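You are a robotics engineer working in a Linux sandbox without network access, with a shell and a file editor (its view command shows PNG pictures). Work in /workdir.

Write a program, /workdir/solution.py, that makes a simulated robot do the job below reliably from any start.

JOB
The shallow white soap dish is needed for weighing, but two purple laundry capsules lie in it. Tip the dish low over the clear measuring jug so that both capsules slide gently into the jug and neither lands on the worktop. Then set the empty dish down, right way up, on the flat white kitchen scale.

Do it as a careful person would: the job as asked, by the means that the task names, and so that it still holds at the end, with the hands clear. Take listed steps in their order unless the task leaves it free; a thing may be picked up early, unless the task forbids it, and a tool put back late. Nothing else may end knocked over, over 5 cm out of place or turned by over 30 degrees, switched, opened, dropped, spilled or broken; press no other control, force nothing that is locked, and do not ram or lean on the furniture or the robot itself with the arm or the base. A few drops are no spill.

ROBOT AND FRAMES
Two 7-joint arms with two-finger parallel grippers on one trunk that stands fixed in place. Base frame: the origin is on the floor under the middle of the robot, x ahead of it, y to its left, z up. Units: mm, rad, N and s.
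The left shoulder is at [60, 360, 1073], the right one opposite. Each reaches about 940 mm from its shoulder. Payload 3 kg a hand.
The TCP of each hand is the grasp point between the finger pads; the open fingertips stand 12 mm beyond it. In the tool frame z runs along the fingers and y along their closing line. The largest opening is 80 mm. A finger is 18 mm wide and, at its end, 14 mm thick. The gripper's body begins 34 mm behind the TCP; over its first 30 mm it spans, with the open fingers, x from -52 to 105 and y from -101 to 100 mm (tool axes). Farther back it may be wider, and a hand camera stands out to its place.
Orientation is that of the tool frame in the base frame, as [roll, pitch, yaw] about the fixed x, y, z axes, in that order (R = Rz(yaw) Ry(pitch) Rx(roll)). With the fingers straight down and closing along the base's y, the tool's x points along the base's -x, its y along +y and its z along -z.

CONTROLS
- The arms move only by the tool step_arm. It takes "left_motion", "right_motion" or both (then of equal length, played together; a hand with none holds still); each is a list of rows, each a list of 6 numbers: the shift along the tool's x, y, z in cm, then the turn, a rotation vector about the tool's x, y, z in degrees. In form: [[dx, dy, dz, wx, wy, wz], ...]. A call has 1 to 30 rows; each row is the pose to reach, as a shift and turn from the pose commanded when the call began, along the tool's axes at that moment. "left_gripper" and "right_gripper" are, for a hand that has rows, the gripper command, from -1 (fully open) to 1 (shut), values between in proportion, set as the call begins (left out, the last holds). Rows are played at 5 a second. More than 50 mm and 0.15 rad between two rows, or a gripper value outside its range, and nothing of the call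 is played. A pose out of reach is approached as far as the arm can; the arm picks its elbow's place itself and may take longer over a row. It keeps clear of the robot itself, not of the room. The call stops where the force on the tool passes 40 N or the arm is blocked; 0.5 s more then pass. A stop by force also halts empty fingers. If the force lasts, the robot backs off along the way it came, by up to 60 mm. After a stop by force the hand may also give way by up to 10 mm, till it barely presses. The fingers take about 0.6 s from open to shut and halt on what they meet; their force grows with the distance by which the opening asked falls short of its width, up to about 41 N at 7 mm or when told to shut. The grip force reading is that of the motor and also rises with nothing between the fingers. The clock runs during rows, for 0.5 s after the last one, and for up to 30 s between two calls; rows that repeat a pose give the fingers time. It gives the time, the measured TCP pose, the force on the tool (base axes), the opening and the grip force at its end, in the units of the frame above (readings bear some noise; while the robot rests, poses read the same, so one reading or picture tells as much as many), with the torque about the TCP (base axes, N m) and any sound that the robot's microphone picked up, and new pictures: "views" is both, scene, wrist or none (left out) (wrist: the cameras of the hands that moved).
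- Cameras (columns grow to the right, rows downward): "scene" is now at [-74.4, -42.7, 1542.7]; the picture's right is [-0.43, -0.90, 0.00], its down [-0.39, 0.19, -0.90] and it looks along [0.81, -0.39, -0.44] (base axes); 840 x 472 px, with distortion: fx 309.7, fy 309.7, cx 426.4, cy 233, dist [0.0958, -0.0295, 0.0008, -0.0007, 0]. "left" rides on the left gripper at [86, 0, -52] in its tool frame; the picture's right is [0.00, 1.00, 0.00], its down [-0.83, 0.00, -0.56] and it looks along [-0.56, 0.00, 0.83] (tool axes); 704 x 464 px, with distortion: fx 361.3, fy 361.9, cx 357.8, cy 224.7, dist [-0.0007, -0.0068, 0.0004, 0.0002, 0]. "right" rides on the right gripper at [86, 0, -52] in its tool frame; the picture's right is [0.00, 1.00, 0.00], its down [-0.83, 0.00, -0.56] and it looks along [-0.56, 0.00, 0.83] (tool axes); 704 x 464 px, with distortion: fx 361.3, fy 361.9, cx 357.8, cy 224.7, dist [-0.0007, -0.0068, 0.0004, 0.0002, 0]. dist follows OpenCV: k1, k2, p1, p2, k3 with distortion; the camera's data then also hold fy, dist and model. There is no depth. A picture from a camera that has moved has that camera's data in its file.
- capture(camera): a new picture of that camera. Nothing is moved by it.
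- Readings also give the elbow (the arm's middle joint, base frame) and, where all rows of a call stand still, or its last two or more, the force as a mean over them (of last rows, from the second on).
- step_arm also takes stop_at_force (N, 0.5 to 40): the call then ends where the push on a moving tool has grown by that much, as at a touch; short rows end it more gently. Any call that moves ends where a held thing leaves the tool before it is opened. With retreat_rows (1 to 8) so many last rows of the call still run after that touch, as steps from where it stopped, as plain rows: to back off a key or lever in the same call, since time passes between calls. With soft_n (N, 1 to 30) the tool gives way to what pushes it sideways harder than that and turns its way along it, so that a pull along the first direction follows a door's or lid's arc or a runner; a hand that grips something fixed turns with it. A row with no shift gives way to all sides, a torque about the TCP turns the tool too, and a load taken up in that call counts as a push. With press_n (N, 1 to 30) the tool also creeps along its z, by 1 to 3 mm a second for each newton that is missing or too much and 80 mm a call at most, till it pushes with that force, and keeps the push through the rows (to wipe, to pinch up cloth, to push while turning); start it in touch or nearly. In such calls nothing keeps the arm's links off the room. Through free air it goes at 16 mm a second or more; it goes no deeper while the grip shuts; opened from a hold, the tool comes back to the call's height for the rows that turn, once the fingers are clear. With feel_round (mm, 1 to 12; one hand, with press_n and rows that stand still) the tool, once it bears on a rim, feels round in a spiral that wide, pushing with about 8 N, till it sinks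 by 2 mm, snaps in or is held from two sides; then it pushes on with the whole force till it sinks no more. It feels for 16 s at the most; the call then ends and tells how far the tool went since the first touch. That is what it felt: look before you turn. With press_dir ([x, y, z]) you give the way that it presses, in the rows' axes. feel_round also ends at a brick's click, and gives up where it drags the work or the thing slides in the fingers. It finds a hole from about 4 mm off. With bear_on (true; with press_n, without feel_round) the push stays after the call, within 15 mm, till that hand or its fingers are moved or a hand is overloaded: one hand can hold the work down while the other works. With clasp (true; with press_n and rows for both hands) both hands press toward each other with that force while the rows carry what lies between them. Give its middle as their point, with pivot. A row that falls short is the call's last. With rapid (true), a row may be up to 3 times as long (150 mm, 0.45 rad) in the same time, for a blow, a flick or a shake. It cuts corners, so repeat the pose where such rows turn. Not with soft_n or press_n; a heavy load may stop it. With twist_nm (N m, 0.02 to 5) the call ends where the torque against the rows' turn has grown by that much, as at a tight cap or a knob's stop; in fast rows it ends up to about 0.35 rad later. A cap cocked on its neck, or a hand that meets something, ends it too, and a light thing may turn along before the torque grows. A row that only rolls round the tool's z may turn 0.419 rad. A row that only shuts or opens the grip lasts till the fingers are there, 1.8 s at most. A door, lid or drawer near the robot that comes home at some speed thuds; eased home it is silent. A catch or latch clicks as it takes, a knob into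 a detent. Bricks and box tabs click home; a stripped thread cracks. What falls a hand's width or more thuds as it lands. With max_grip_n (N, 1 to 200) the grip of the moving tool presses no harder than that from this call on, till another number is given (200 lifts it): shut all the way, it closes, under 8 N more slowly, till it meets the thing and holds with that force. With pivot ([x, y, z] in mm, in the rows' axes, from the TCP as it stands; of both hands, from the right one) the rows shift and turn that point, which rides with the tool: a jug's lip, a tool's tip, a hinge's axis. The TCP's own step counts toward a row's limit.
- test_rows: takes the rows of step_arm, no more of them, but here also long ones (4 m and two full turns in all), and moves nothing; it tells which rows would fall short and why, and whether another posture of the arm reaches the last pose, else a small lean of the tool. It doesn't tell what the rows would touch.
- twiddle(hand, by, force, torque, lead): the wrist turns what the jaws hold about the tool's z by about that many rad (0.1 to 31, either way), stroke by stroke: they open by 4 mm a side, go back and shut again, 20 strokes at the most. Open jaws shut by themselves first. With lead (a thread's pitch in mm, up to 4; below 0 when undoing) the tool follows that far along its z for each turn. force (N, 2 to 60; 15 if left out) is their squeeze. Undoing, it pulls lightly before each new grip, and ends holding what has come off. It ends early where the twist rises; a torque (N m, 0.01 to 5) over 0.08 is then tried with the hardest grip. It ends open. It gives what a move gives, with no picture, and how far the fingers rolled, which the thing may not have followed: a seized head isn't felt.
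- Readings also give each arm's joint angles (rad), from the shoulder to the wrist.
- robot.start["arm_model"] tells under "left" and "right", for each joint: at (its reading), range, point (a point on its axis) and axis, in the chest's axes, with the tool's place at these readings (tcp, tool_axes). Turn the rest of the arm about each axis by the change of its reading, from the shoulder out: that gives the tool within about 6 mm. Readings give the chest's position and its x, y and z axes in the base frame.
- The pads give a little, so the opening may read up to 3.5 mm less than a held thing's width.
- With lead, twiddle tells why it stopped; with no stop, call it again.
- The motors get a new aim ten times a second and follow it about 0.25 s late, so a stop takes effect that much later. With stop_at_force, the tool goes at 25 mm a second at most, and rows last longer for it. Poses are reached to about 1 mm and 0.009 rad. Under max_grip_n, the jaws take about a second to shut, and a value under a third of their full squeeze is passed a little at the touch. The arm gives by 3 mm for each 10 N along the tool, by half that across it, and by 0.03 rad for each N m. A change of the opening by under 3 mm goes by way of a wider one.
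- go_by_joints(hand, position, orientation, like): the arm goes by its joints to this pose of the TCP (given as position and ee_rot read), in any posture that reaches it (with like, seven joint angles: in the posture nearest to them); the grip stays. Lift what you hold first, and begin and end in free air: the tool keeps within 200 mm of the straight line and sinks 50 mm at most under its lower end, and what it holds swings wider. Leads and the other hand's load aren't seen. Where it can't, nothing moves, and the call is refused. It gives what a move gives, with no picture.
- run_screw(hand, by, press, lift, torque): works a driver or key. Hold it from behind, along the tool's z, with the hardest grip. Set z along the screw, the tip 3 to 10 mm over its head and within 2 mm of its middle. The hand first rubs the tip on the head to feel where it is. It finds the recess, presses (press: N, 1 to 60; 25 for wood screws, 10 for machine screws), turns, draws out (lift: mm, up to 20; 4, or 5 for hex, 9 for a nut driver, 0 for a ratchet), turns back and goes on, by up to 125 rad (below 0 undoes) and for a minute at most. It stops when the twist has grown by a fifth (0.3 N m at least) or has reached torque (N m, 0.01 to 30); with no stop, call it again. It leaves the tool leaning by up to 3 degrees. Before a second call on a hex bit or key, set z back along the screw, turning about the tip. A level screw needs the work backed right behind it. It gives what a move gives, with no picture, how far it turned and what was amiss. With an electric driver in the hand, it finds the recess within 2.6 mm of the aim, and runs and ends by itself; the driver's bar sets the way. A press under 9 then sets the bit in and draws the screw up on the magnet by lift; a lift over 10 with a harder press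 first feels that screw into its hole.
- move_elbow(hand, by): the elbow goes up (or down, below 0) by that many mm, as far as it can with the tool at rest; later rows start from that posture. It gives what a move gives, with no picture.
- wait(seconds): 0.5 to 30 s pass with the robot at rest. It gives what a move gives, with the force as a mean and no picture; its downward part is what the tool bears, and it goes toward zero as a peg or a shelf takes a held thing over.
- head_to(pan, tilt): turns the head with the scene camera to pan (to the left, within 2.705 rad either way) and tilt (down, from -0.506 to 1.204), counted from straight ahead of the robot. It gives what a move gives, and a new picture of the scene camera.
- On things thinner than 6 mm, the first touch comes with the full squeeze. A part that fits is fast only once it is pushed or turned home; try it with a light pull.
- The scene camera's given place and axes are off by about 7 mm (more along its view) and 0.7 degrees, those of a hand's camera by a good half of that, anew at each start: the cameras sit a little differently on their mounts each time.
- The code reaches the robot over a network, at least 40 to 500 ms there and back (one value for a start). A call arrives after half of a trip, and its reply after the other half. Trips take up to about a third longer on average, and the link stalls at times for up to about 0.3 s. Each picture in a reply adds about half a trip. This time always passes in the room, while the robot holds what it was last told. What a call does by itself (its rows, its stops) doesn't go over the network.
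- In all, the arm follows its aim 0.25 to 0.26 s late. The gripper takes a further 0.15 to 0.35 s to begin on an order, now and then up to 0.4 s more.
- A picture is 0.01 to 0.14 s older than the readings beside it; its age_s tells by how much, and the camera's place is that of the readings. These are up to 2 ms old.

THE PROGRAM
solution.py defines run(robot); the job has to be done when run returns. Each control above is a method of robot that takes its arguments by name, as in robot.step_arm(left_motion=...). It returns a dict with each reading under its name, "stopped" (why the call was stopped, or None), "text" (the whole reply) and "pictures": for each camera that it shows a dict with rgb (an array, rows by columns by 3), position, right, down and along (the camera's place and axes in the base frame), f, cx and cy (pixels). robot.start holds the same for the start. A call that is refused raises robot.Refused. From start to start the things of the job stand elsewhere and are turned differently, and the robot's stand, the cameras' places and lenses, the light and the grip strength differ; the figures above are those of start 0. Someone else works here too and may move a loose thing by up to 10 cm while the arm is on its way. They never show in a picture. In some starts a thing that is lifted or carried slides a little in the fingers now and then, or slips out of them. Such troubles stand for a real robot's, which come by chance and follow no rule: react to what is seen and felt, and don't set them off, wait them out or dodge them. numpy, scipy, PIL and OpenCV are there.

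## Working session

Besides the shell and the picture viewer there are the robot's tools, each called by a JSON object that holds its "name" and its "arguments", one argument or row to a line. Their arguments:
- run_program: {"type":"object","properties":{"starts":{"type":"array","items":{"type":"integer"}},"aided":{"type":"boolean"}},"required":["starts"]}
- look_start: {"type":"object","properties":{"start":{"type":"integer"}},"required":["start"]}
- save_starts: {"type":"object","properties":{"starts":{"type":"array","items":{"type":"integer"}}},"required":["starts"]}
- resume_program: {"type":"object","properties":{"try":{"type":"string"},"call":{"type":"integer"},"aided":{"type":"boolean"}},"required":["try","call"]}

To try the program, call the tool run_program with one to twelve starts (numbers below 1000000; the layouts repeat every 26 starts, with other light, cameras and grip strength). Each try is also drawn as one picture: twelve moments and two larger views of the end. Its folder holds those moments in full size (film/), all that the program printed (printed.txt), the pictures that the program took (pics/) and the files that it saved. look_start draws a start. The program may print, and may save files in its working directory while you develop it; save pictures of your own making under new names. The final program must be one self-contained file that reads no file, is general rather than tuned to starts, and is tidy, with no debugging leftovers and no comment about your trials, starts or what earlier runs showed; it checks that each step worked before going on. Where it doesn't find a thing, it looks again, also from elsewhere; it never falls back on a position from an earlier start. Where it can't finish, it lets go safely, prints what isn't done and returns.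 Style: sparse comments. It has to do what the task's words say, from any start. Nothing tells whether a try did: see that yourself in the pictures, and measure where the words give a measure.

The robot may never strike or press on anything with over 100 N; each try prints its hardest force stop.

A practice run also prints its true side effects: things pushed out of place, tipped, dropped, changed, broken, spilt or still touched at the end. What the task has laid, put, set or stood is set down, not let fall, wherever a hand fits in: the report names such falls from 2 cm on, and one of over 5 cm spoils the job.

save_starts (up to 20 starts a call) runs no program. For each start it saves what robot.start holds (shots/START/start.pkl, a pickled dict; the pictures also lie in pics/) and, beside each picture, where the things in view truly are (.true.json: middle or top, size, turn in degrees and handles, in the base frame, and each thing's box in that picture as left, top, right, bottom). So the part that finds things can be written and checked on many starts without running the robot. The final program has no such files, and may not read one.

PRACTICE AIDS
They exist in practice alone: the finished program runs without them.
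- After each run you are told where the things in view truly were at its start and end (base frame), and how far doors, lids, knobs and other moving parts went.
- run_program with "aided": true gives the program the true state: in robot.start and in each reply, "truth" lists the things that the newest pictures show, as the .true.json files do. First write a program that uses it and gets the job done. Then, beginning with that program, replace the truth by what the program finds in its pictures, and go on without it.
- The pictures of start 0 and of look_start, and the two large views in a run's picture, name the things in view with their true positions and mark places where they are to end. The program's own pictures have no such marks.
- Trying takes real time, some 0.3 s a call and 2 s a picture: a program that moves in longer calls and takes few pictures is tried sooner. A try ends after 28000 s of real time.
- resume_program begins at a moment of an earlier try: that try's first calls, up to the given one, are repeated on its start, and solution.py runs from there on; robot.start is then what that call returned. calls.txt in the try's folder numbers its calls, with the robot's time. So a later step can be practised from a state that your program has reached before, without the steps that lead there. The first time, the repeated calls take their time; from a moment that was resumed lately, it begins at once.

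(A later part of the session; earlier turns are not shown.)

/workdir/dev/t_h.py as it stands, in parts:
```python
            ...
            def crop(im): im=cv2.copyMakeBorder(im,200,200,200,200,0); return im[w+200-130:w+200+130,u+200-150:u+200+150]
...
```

View /workdir/runs/029_start267/film.png

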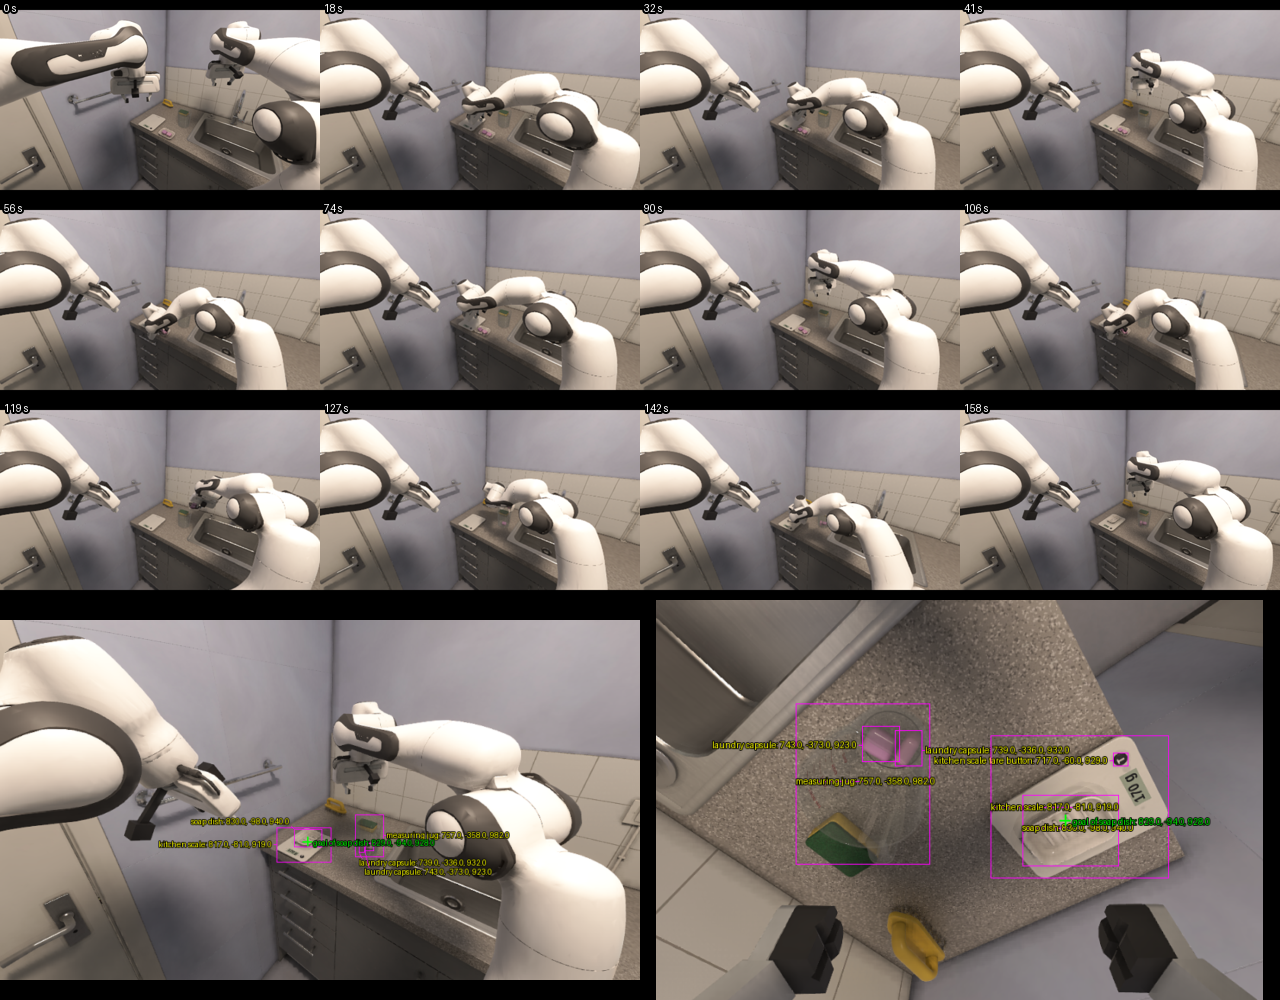

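View /workdir/runs/029_start273/film.png

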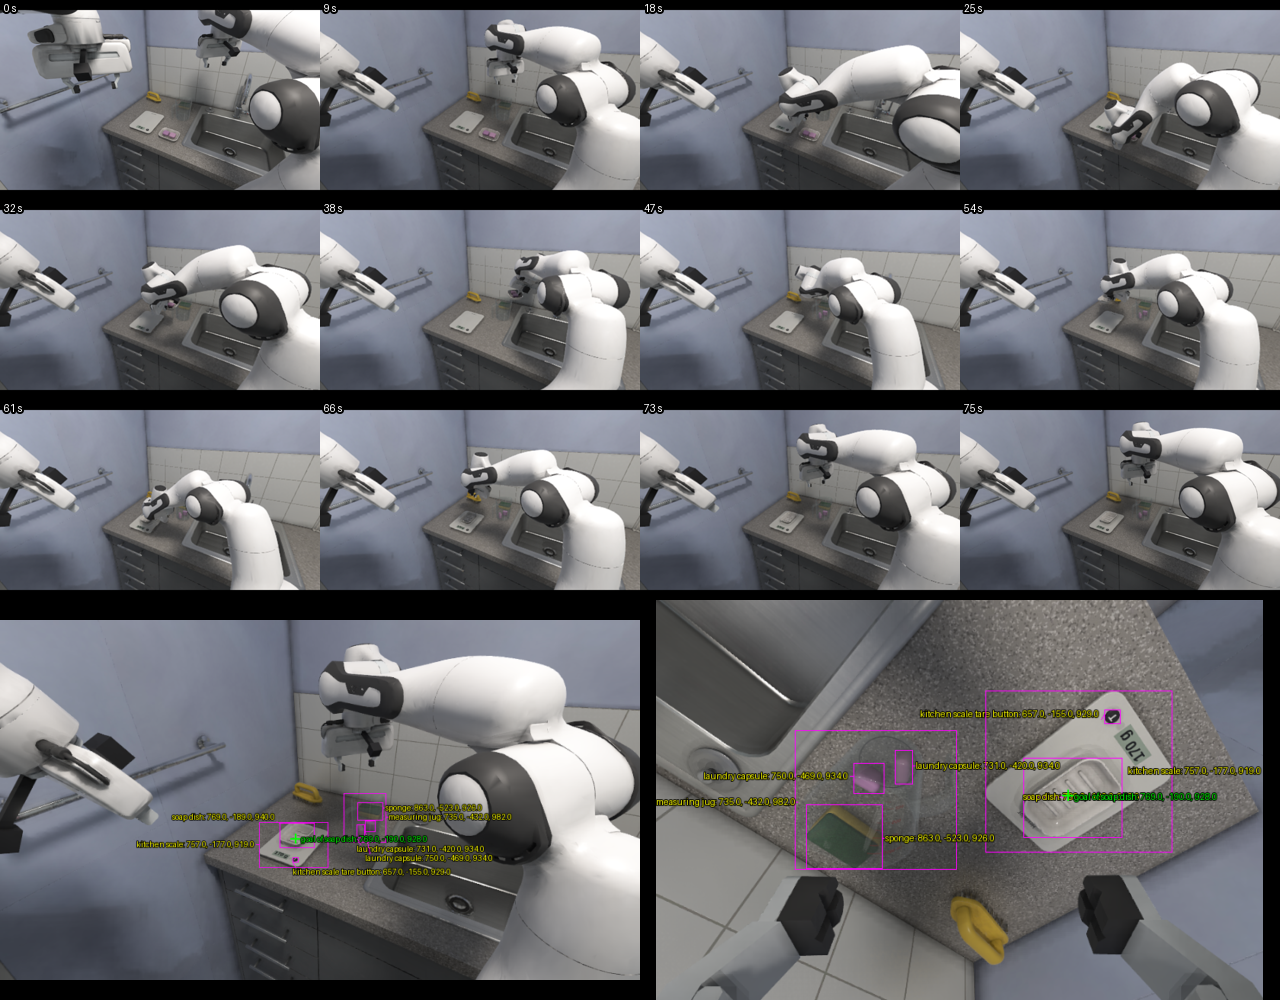

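```bash
cd /workdir && cat runs/029_start267/printed.txt; cut -c1-220 runs/029_start267/calls.txt; ls runs/029_start267 runs/029_start267/pics
```

```text
Setback: stopped in row 11 (right hand): the held thing left the tool; the commanded pose is now the measured one
Setback: the fingers met something on their way to the dish
Setback: a capsule left no room for the fingers
The capsules are in the jug and the empty dish stands on the scale.
1 4.9 s step_arm
2 8.9 s step_arm
3 9.0 s capture
4 9.1 s capture
5 18.0 s step_arm
6 18.1 s capture
7 20.8 s step_arm
8 20.9 s capture
9 22.7 s step_arm
10 24.9 s step_arm
11 27.2 s step_arm
12 29.4 s step_arm
13 32.3 s step_arm
14 34.5 s step_arm
15 35.9 s step_arm
16 36.9 s step_arm
17 40.9 s step_arm
18 41.0 s capture
19 41.1 s capture
20 49.6 s step_arm
21 49.7 s capture
22 52.4 s step_arm
23 52.4 s capture
24 54.3 s step_arm
25 56.4 s step_arm
26 58.6 s step_arm
27 60.0 s step_arm
28 61.8 s step_arm
29 65.8 s step_arm
30 65.9 s capture
31 66.0 s capture
32 74.3 s step_arm
33 76.9 s step_arm
34 78.9 s step_arm
35 81.0 s step_arm
36 82.8 s step_arm
37 84.2 s step_arm
38 86.0 s step_arm
39 90.0 s step_arm
40 90.1 s capture
41 90.3 s capture
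42 98.8 s step_arm
43 98.9 s capture
44 101.5 s step_arm
45 101.6 s capture
46 103.4 s step_arm
47 105.6 s step_arm
48 107.6 s step_arm
49 109.6 s step_arm
50 112.7 s step_arm
51 112.8 s capture
52 118.5 s step_arm
53 118.5 s capture
54 118.7 s capture
55 121.7 s step_arm
56 121.8 s capture
57 121.9 s capture
58 126.5 s step_arm
59 126.6 s capture
60 126.9 s capture
61 129.7 s step_arm
62 129.8 s capture
63 130.1 s capture
64 134.5 s step_arm
65 137.8 s step_arm
66 137.8 s capture
67 138.1 s capture
68 140.3 s step_arm
69 140.4 s capture
70 140.7 s capture
71 142.2 s step_arm
72 144.1 s step_arm
73 146.3 s step_arm
74 147.7 s step_arm
75 149.5 s step_arm
76 156.1 s step_arm
77 157.3 s step_arm
78 157.4 s capture
79 157.5 s capture
runs/029_start267:
calls.txt
film
film.png
pics
printed.txt
solution.py

runs/029_start267/pics:
000_left.json
000_left.png
000_right.json
000_right.png
000_scene.json
000_scene.png
004_right.json
004_right.png
005_left.json
005_left.png
008_right.json
008_right.png
010_right.json
010_right.png
023_right.json
023_right.png
024_left.json
024_left.png
027_right.json
027_right.png
029_right.json
029_right.png
038_right.json
038_right.png
039_left.json
039_left.png
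051_right.json
051_right.png
052_left.json
052_left.png
055_right.json
055_right.png
057_right.json
057_right.png
065_right.json
065_right.png
067_left.json
067_left.png
068_right.json
068_right.png
071_left.json
071_left.png
072_right.json
072_right.png
075_right.json
075_right.png
076_left.json
076_left.png
078_right.json
078_right.png
079_left.json
079_left.png
083_right.json
083_right.png
084_left.json
084_left.png
086_right.json
086_right.png
087_left.json
087_left.png
097_right.json
097_right.png
098_left.json
098_left.png
```

```bash
cd /workdir && python3 - <<'E'
from PIL import Image, ImageDraw
names=['010_right','023_right','029_right','038_right','057_right','065_right']
W=Image.new('RGB',(704*3,464*2))
for i,n in enumerate(names):
    im=Image.open(f'runs/029_start267/pics/{n}.png').convert('RGB'); ImageDraw.Draw(im).text((5,5),n,fill=(255,255,0))
    W.paste(im,((i%3)*704,(i//3)*464))
W.save('/tmp/m267.png')
E
cmp solution.py runs/029_start267/solution.py && cmp solution.py runs/028_start255/solution.py && echo same; grep -n "met something\|left no room" solution.py
```

```text
same
927:                raise Setback('a capsule left no room for the fingers')
941:            raise Setback('the fingers met something on their way to the dish')
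```

View /tmp/m267.png

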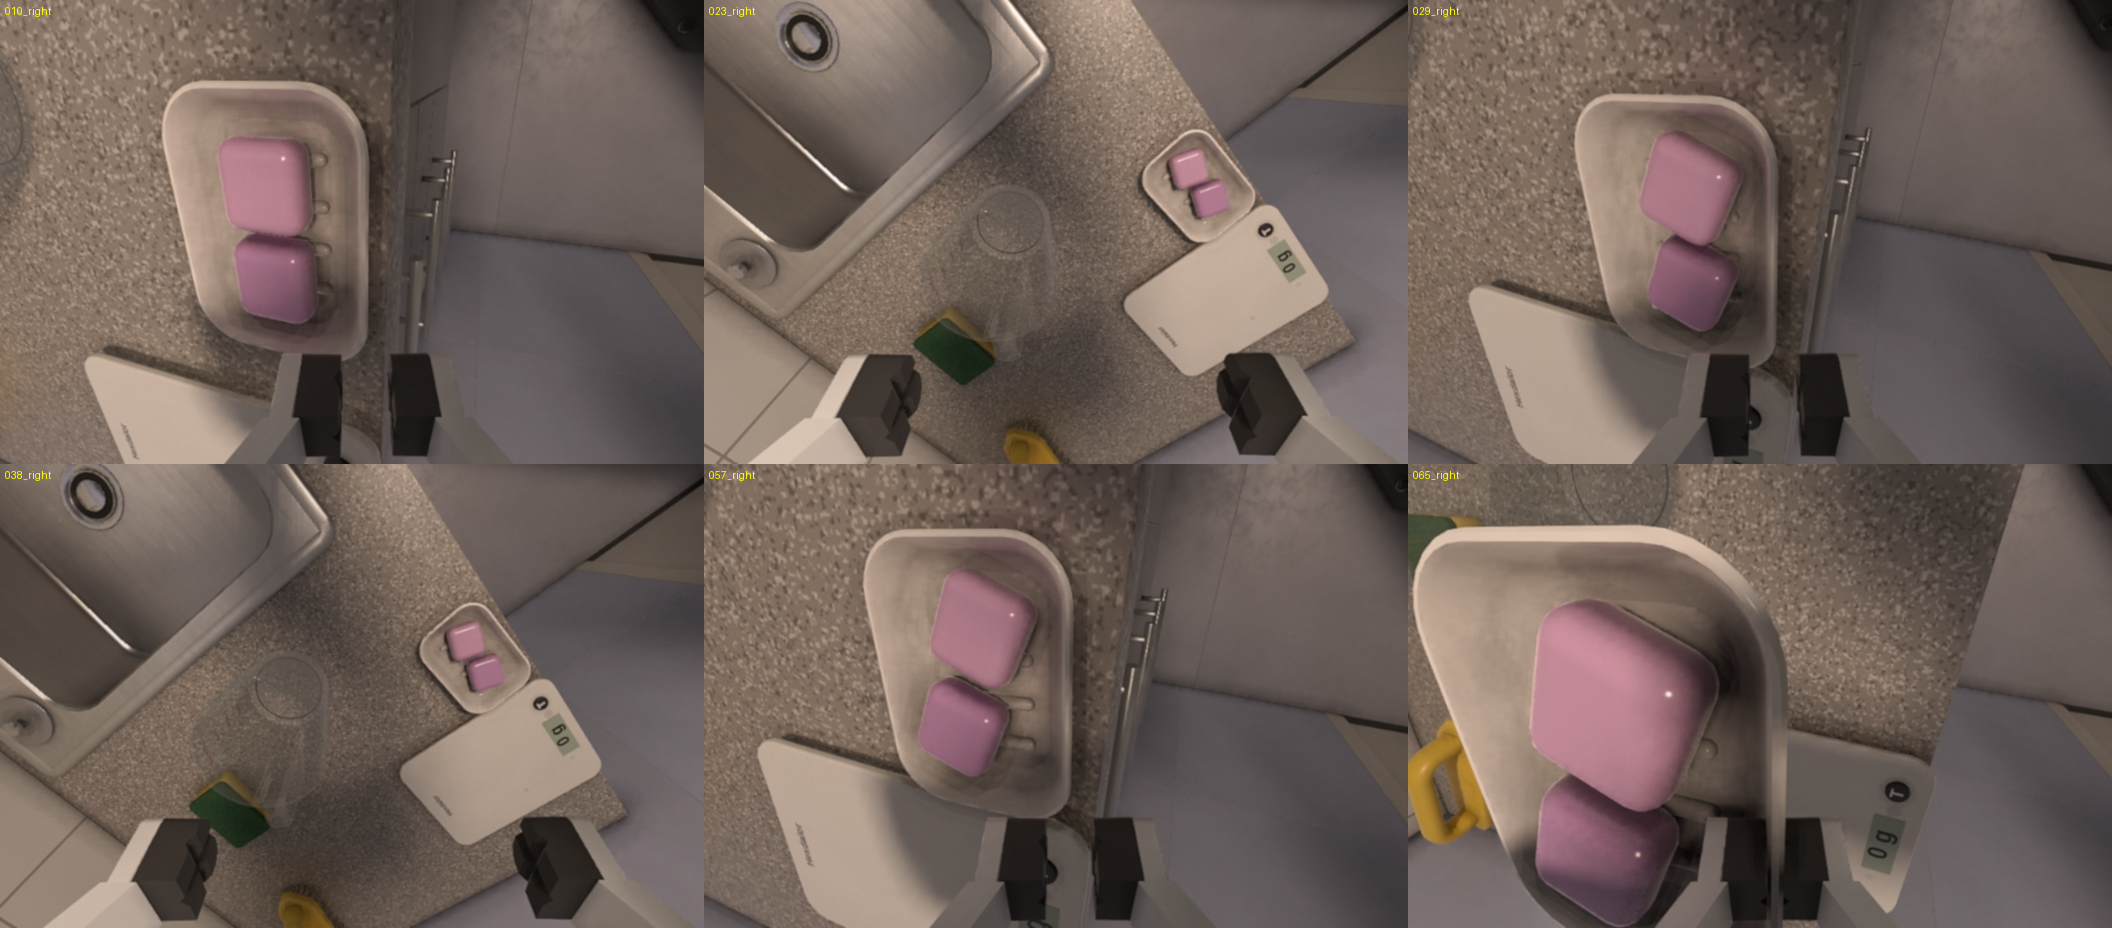

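{"name": "run_program", "arguments": {
  "starts": [277,278]
}}

```text
start 277: the program ran to its end; ended at 83 s after 39 calls; force stops 0; side effects: none; picture: runs/030_start277/film.png
truly, at the start (base frame, mm): soap dish middle [559.0, -178.0, 922.0], turned 45.0 degrees; measuring jug middle [743.0, -324.0, 982.0], turned 140.0 degrees; laundry capsule middle [544.0, -193.0, 929.0], turned 45.0 degrees; laundry capsule middle [575.0, -162.0, 929.0], turned 45.0 degrees; kitchen scale pan top [756.0, -91.0, 928.0], turned -135.0 degrees
truly, at the end (base frame, mm): soap dish middle [760.0, -92.0, 940.0], turned 135.0 degrees; measuring jug middle [743.0, -323.0, 982.0], turned 140.0 degrees; laundry capsule middle [772.0, -330.0, 934.0], turned -119.0 degrees; laundry capsule middle [733.0, -334.0, 932.0], turned 152.0 degrees; kitchen scale pan top [756.0, -91.0, 928.0], turned -135.0 degrees; kitchen scale tare button middle [643.0, -57.0, 929.0], slid to -0.0 (shut 0.0, open 2.0); kitchen scale middle [743.0, -79.0, 919.0], turned -135.0 degrees; sponge middle [849.0, -425.0, 926.0]
truly, parts that move: kitchen scale tare button slides from 0 (shut) to 2 (open) mm: -0 at the start, -0 to -0 on the way, -0 at the end; top laundry counter drawer slides from 0 (shut) to 475 (open) mm: 0 at the start, 0 to 0 on the way, 0 at the end; second laundry counter drawer slides from 0 (shut) to 475 (open) mm: 0 at the start, 0 to 0 on the way, 0 at the end; tap spout turns from 0 (shut) to 60 (open) degrees: 0 at the start, 0 to 0 on the way, 0 at the end
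The capsules are in the jug and the empty dish stands on the scale.

start 278: the program ran to its end; ended at 84 s after 39 calls; force stops 0; side effects: none; picture: runs/030_start278/film.png
truly, at the start (base frame, mm): soap dish middle [658.0, -135.0, 922.0], turned 45.0 degrees; measuring jug middle [835.0, -295.0, 982.0], turned -37.0 degrees; laundry capsule middle [643.0, -151.0, 929.0], turned 45.0 degrees; laundry capsule middle [674.0, -120.0, 929.0], turned 45.0 degrees; kitchen scale pan top [855.0, -49.0, 928.0], turned -135.0 degrees
truly, at the end (base frame, mm): soap dish middle [853.0, -52.0, 940.0], turned 134.0 degrees; measuring jug middle [835.0, -294.0, 982.0], turned -37.0 degrees; laundry capsule middle [837.0, -260.0, 932.0], turned 139.0 degrees; laundry capsule middle [821.0, -311.0, 934.0], turned 152.0 degrees; kitchen scale pan top [855.0, -49.0, 928.0], turned -135.0 degrees; kitchen scale tare button middle [742.0, -14.0, 929.0], slid to -0.0 (shut 0.0, open 2.0); kitchen scale middle [842.0, -36.0, 919.0], turned -135.0 degrees; sponge middle [948.0, -383.0, 926.0]
truly, parts that move: kitchen scale tare button slides from 0 (shut) to 2 (open) mm: -0 at the start, -0 to -0 on the way, -0 at the end; top laundry counter drawer slides from 0 (shut) to 475 (open) mm: 0 at the start, 0 to 0 on the way, 0 at the end; second laundry counter drawer slides from 0 (shut) to 475 (open) mm: 0 at the start, 0 to 0 on the way, 0 at the end; tap spout turns from 0 (shut) to 60 (open) degrees: 0 at the start, 0 to 0 on the way, 0 at the end
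The capsules are in the jug and the empty dish stands on the scale.
```

```bash
cd /workdir && python3 - <<'E'
from PIL import Image, ImageDraw
import glob
runs=sorted(glob.glob('runs/029_start*')+glob.glob('runs/030_start*'))
W=Image.new('RGB',(4*500,4*330))
for i,r in enumerate(runs):
    im=Image.open(r+'/film.png').convert('RGB').crop((656,600,1264,1000)).resize((500,330)); ImageDraw.Draw(im).text((5,5),r[-3:],fill=(0,255,255))
    W.paste(im,((i%4)*500,(i//4)*330))
W.save('/tmp/ends.png')
E
cmp solution.py runs/030_start278/solution.py && echo same; grep -l Setback runs/028_*/printed.txt runs/029_*/printed.txt runs/030_*/printed.txt
```

```text
same
runs/028_start255/printed.txt
runs/029_start267/printed.txt
```

View /tmp/ends.png

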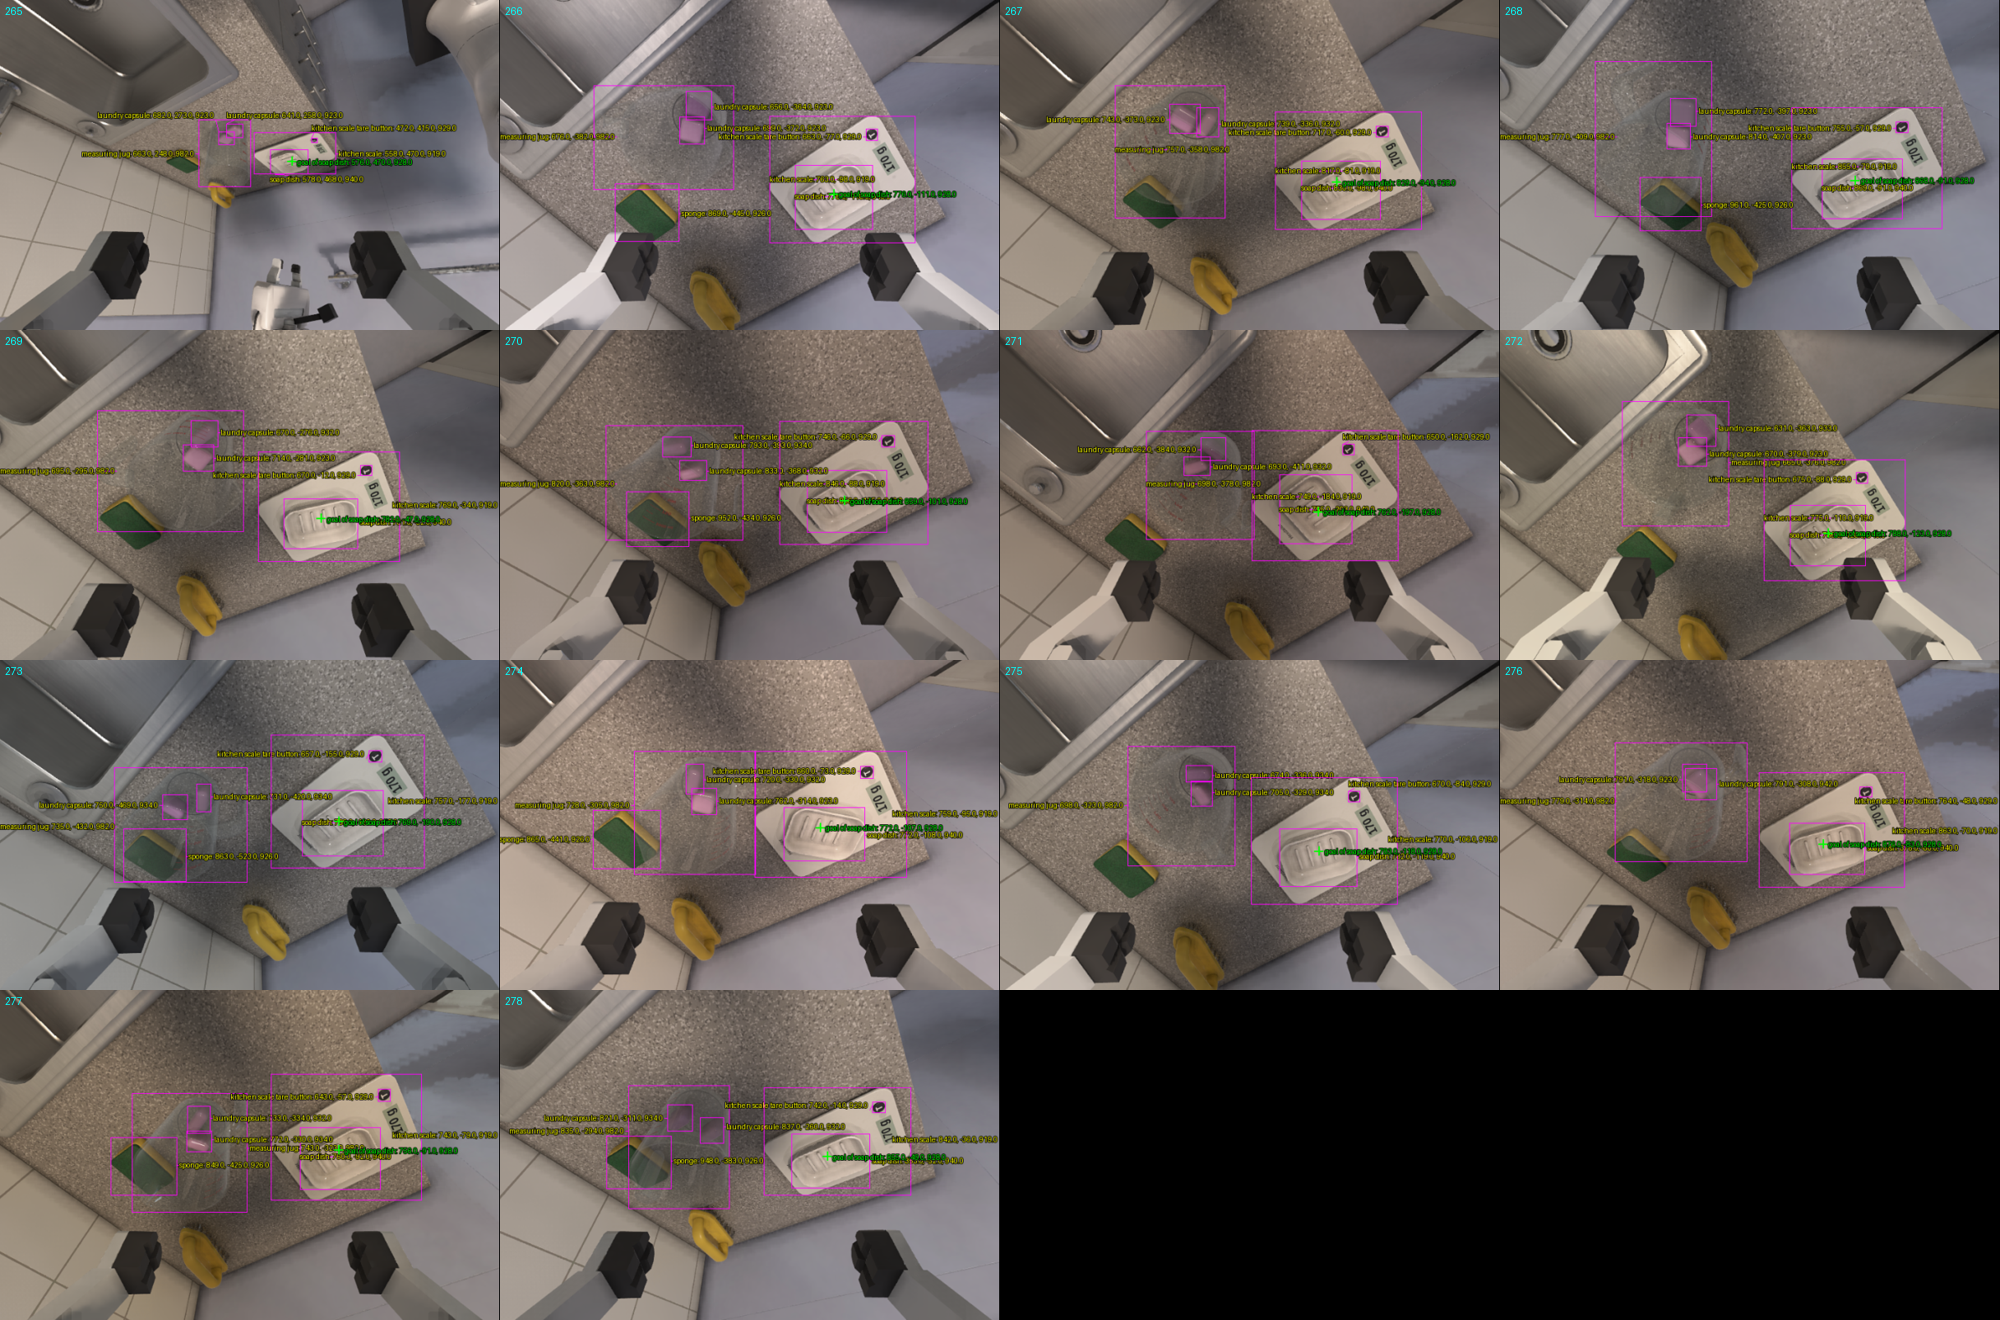

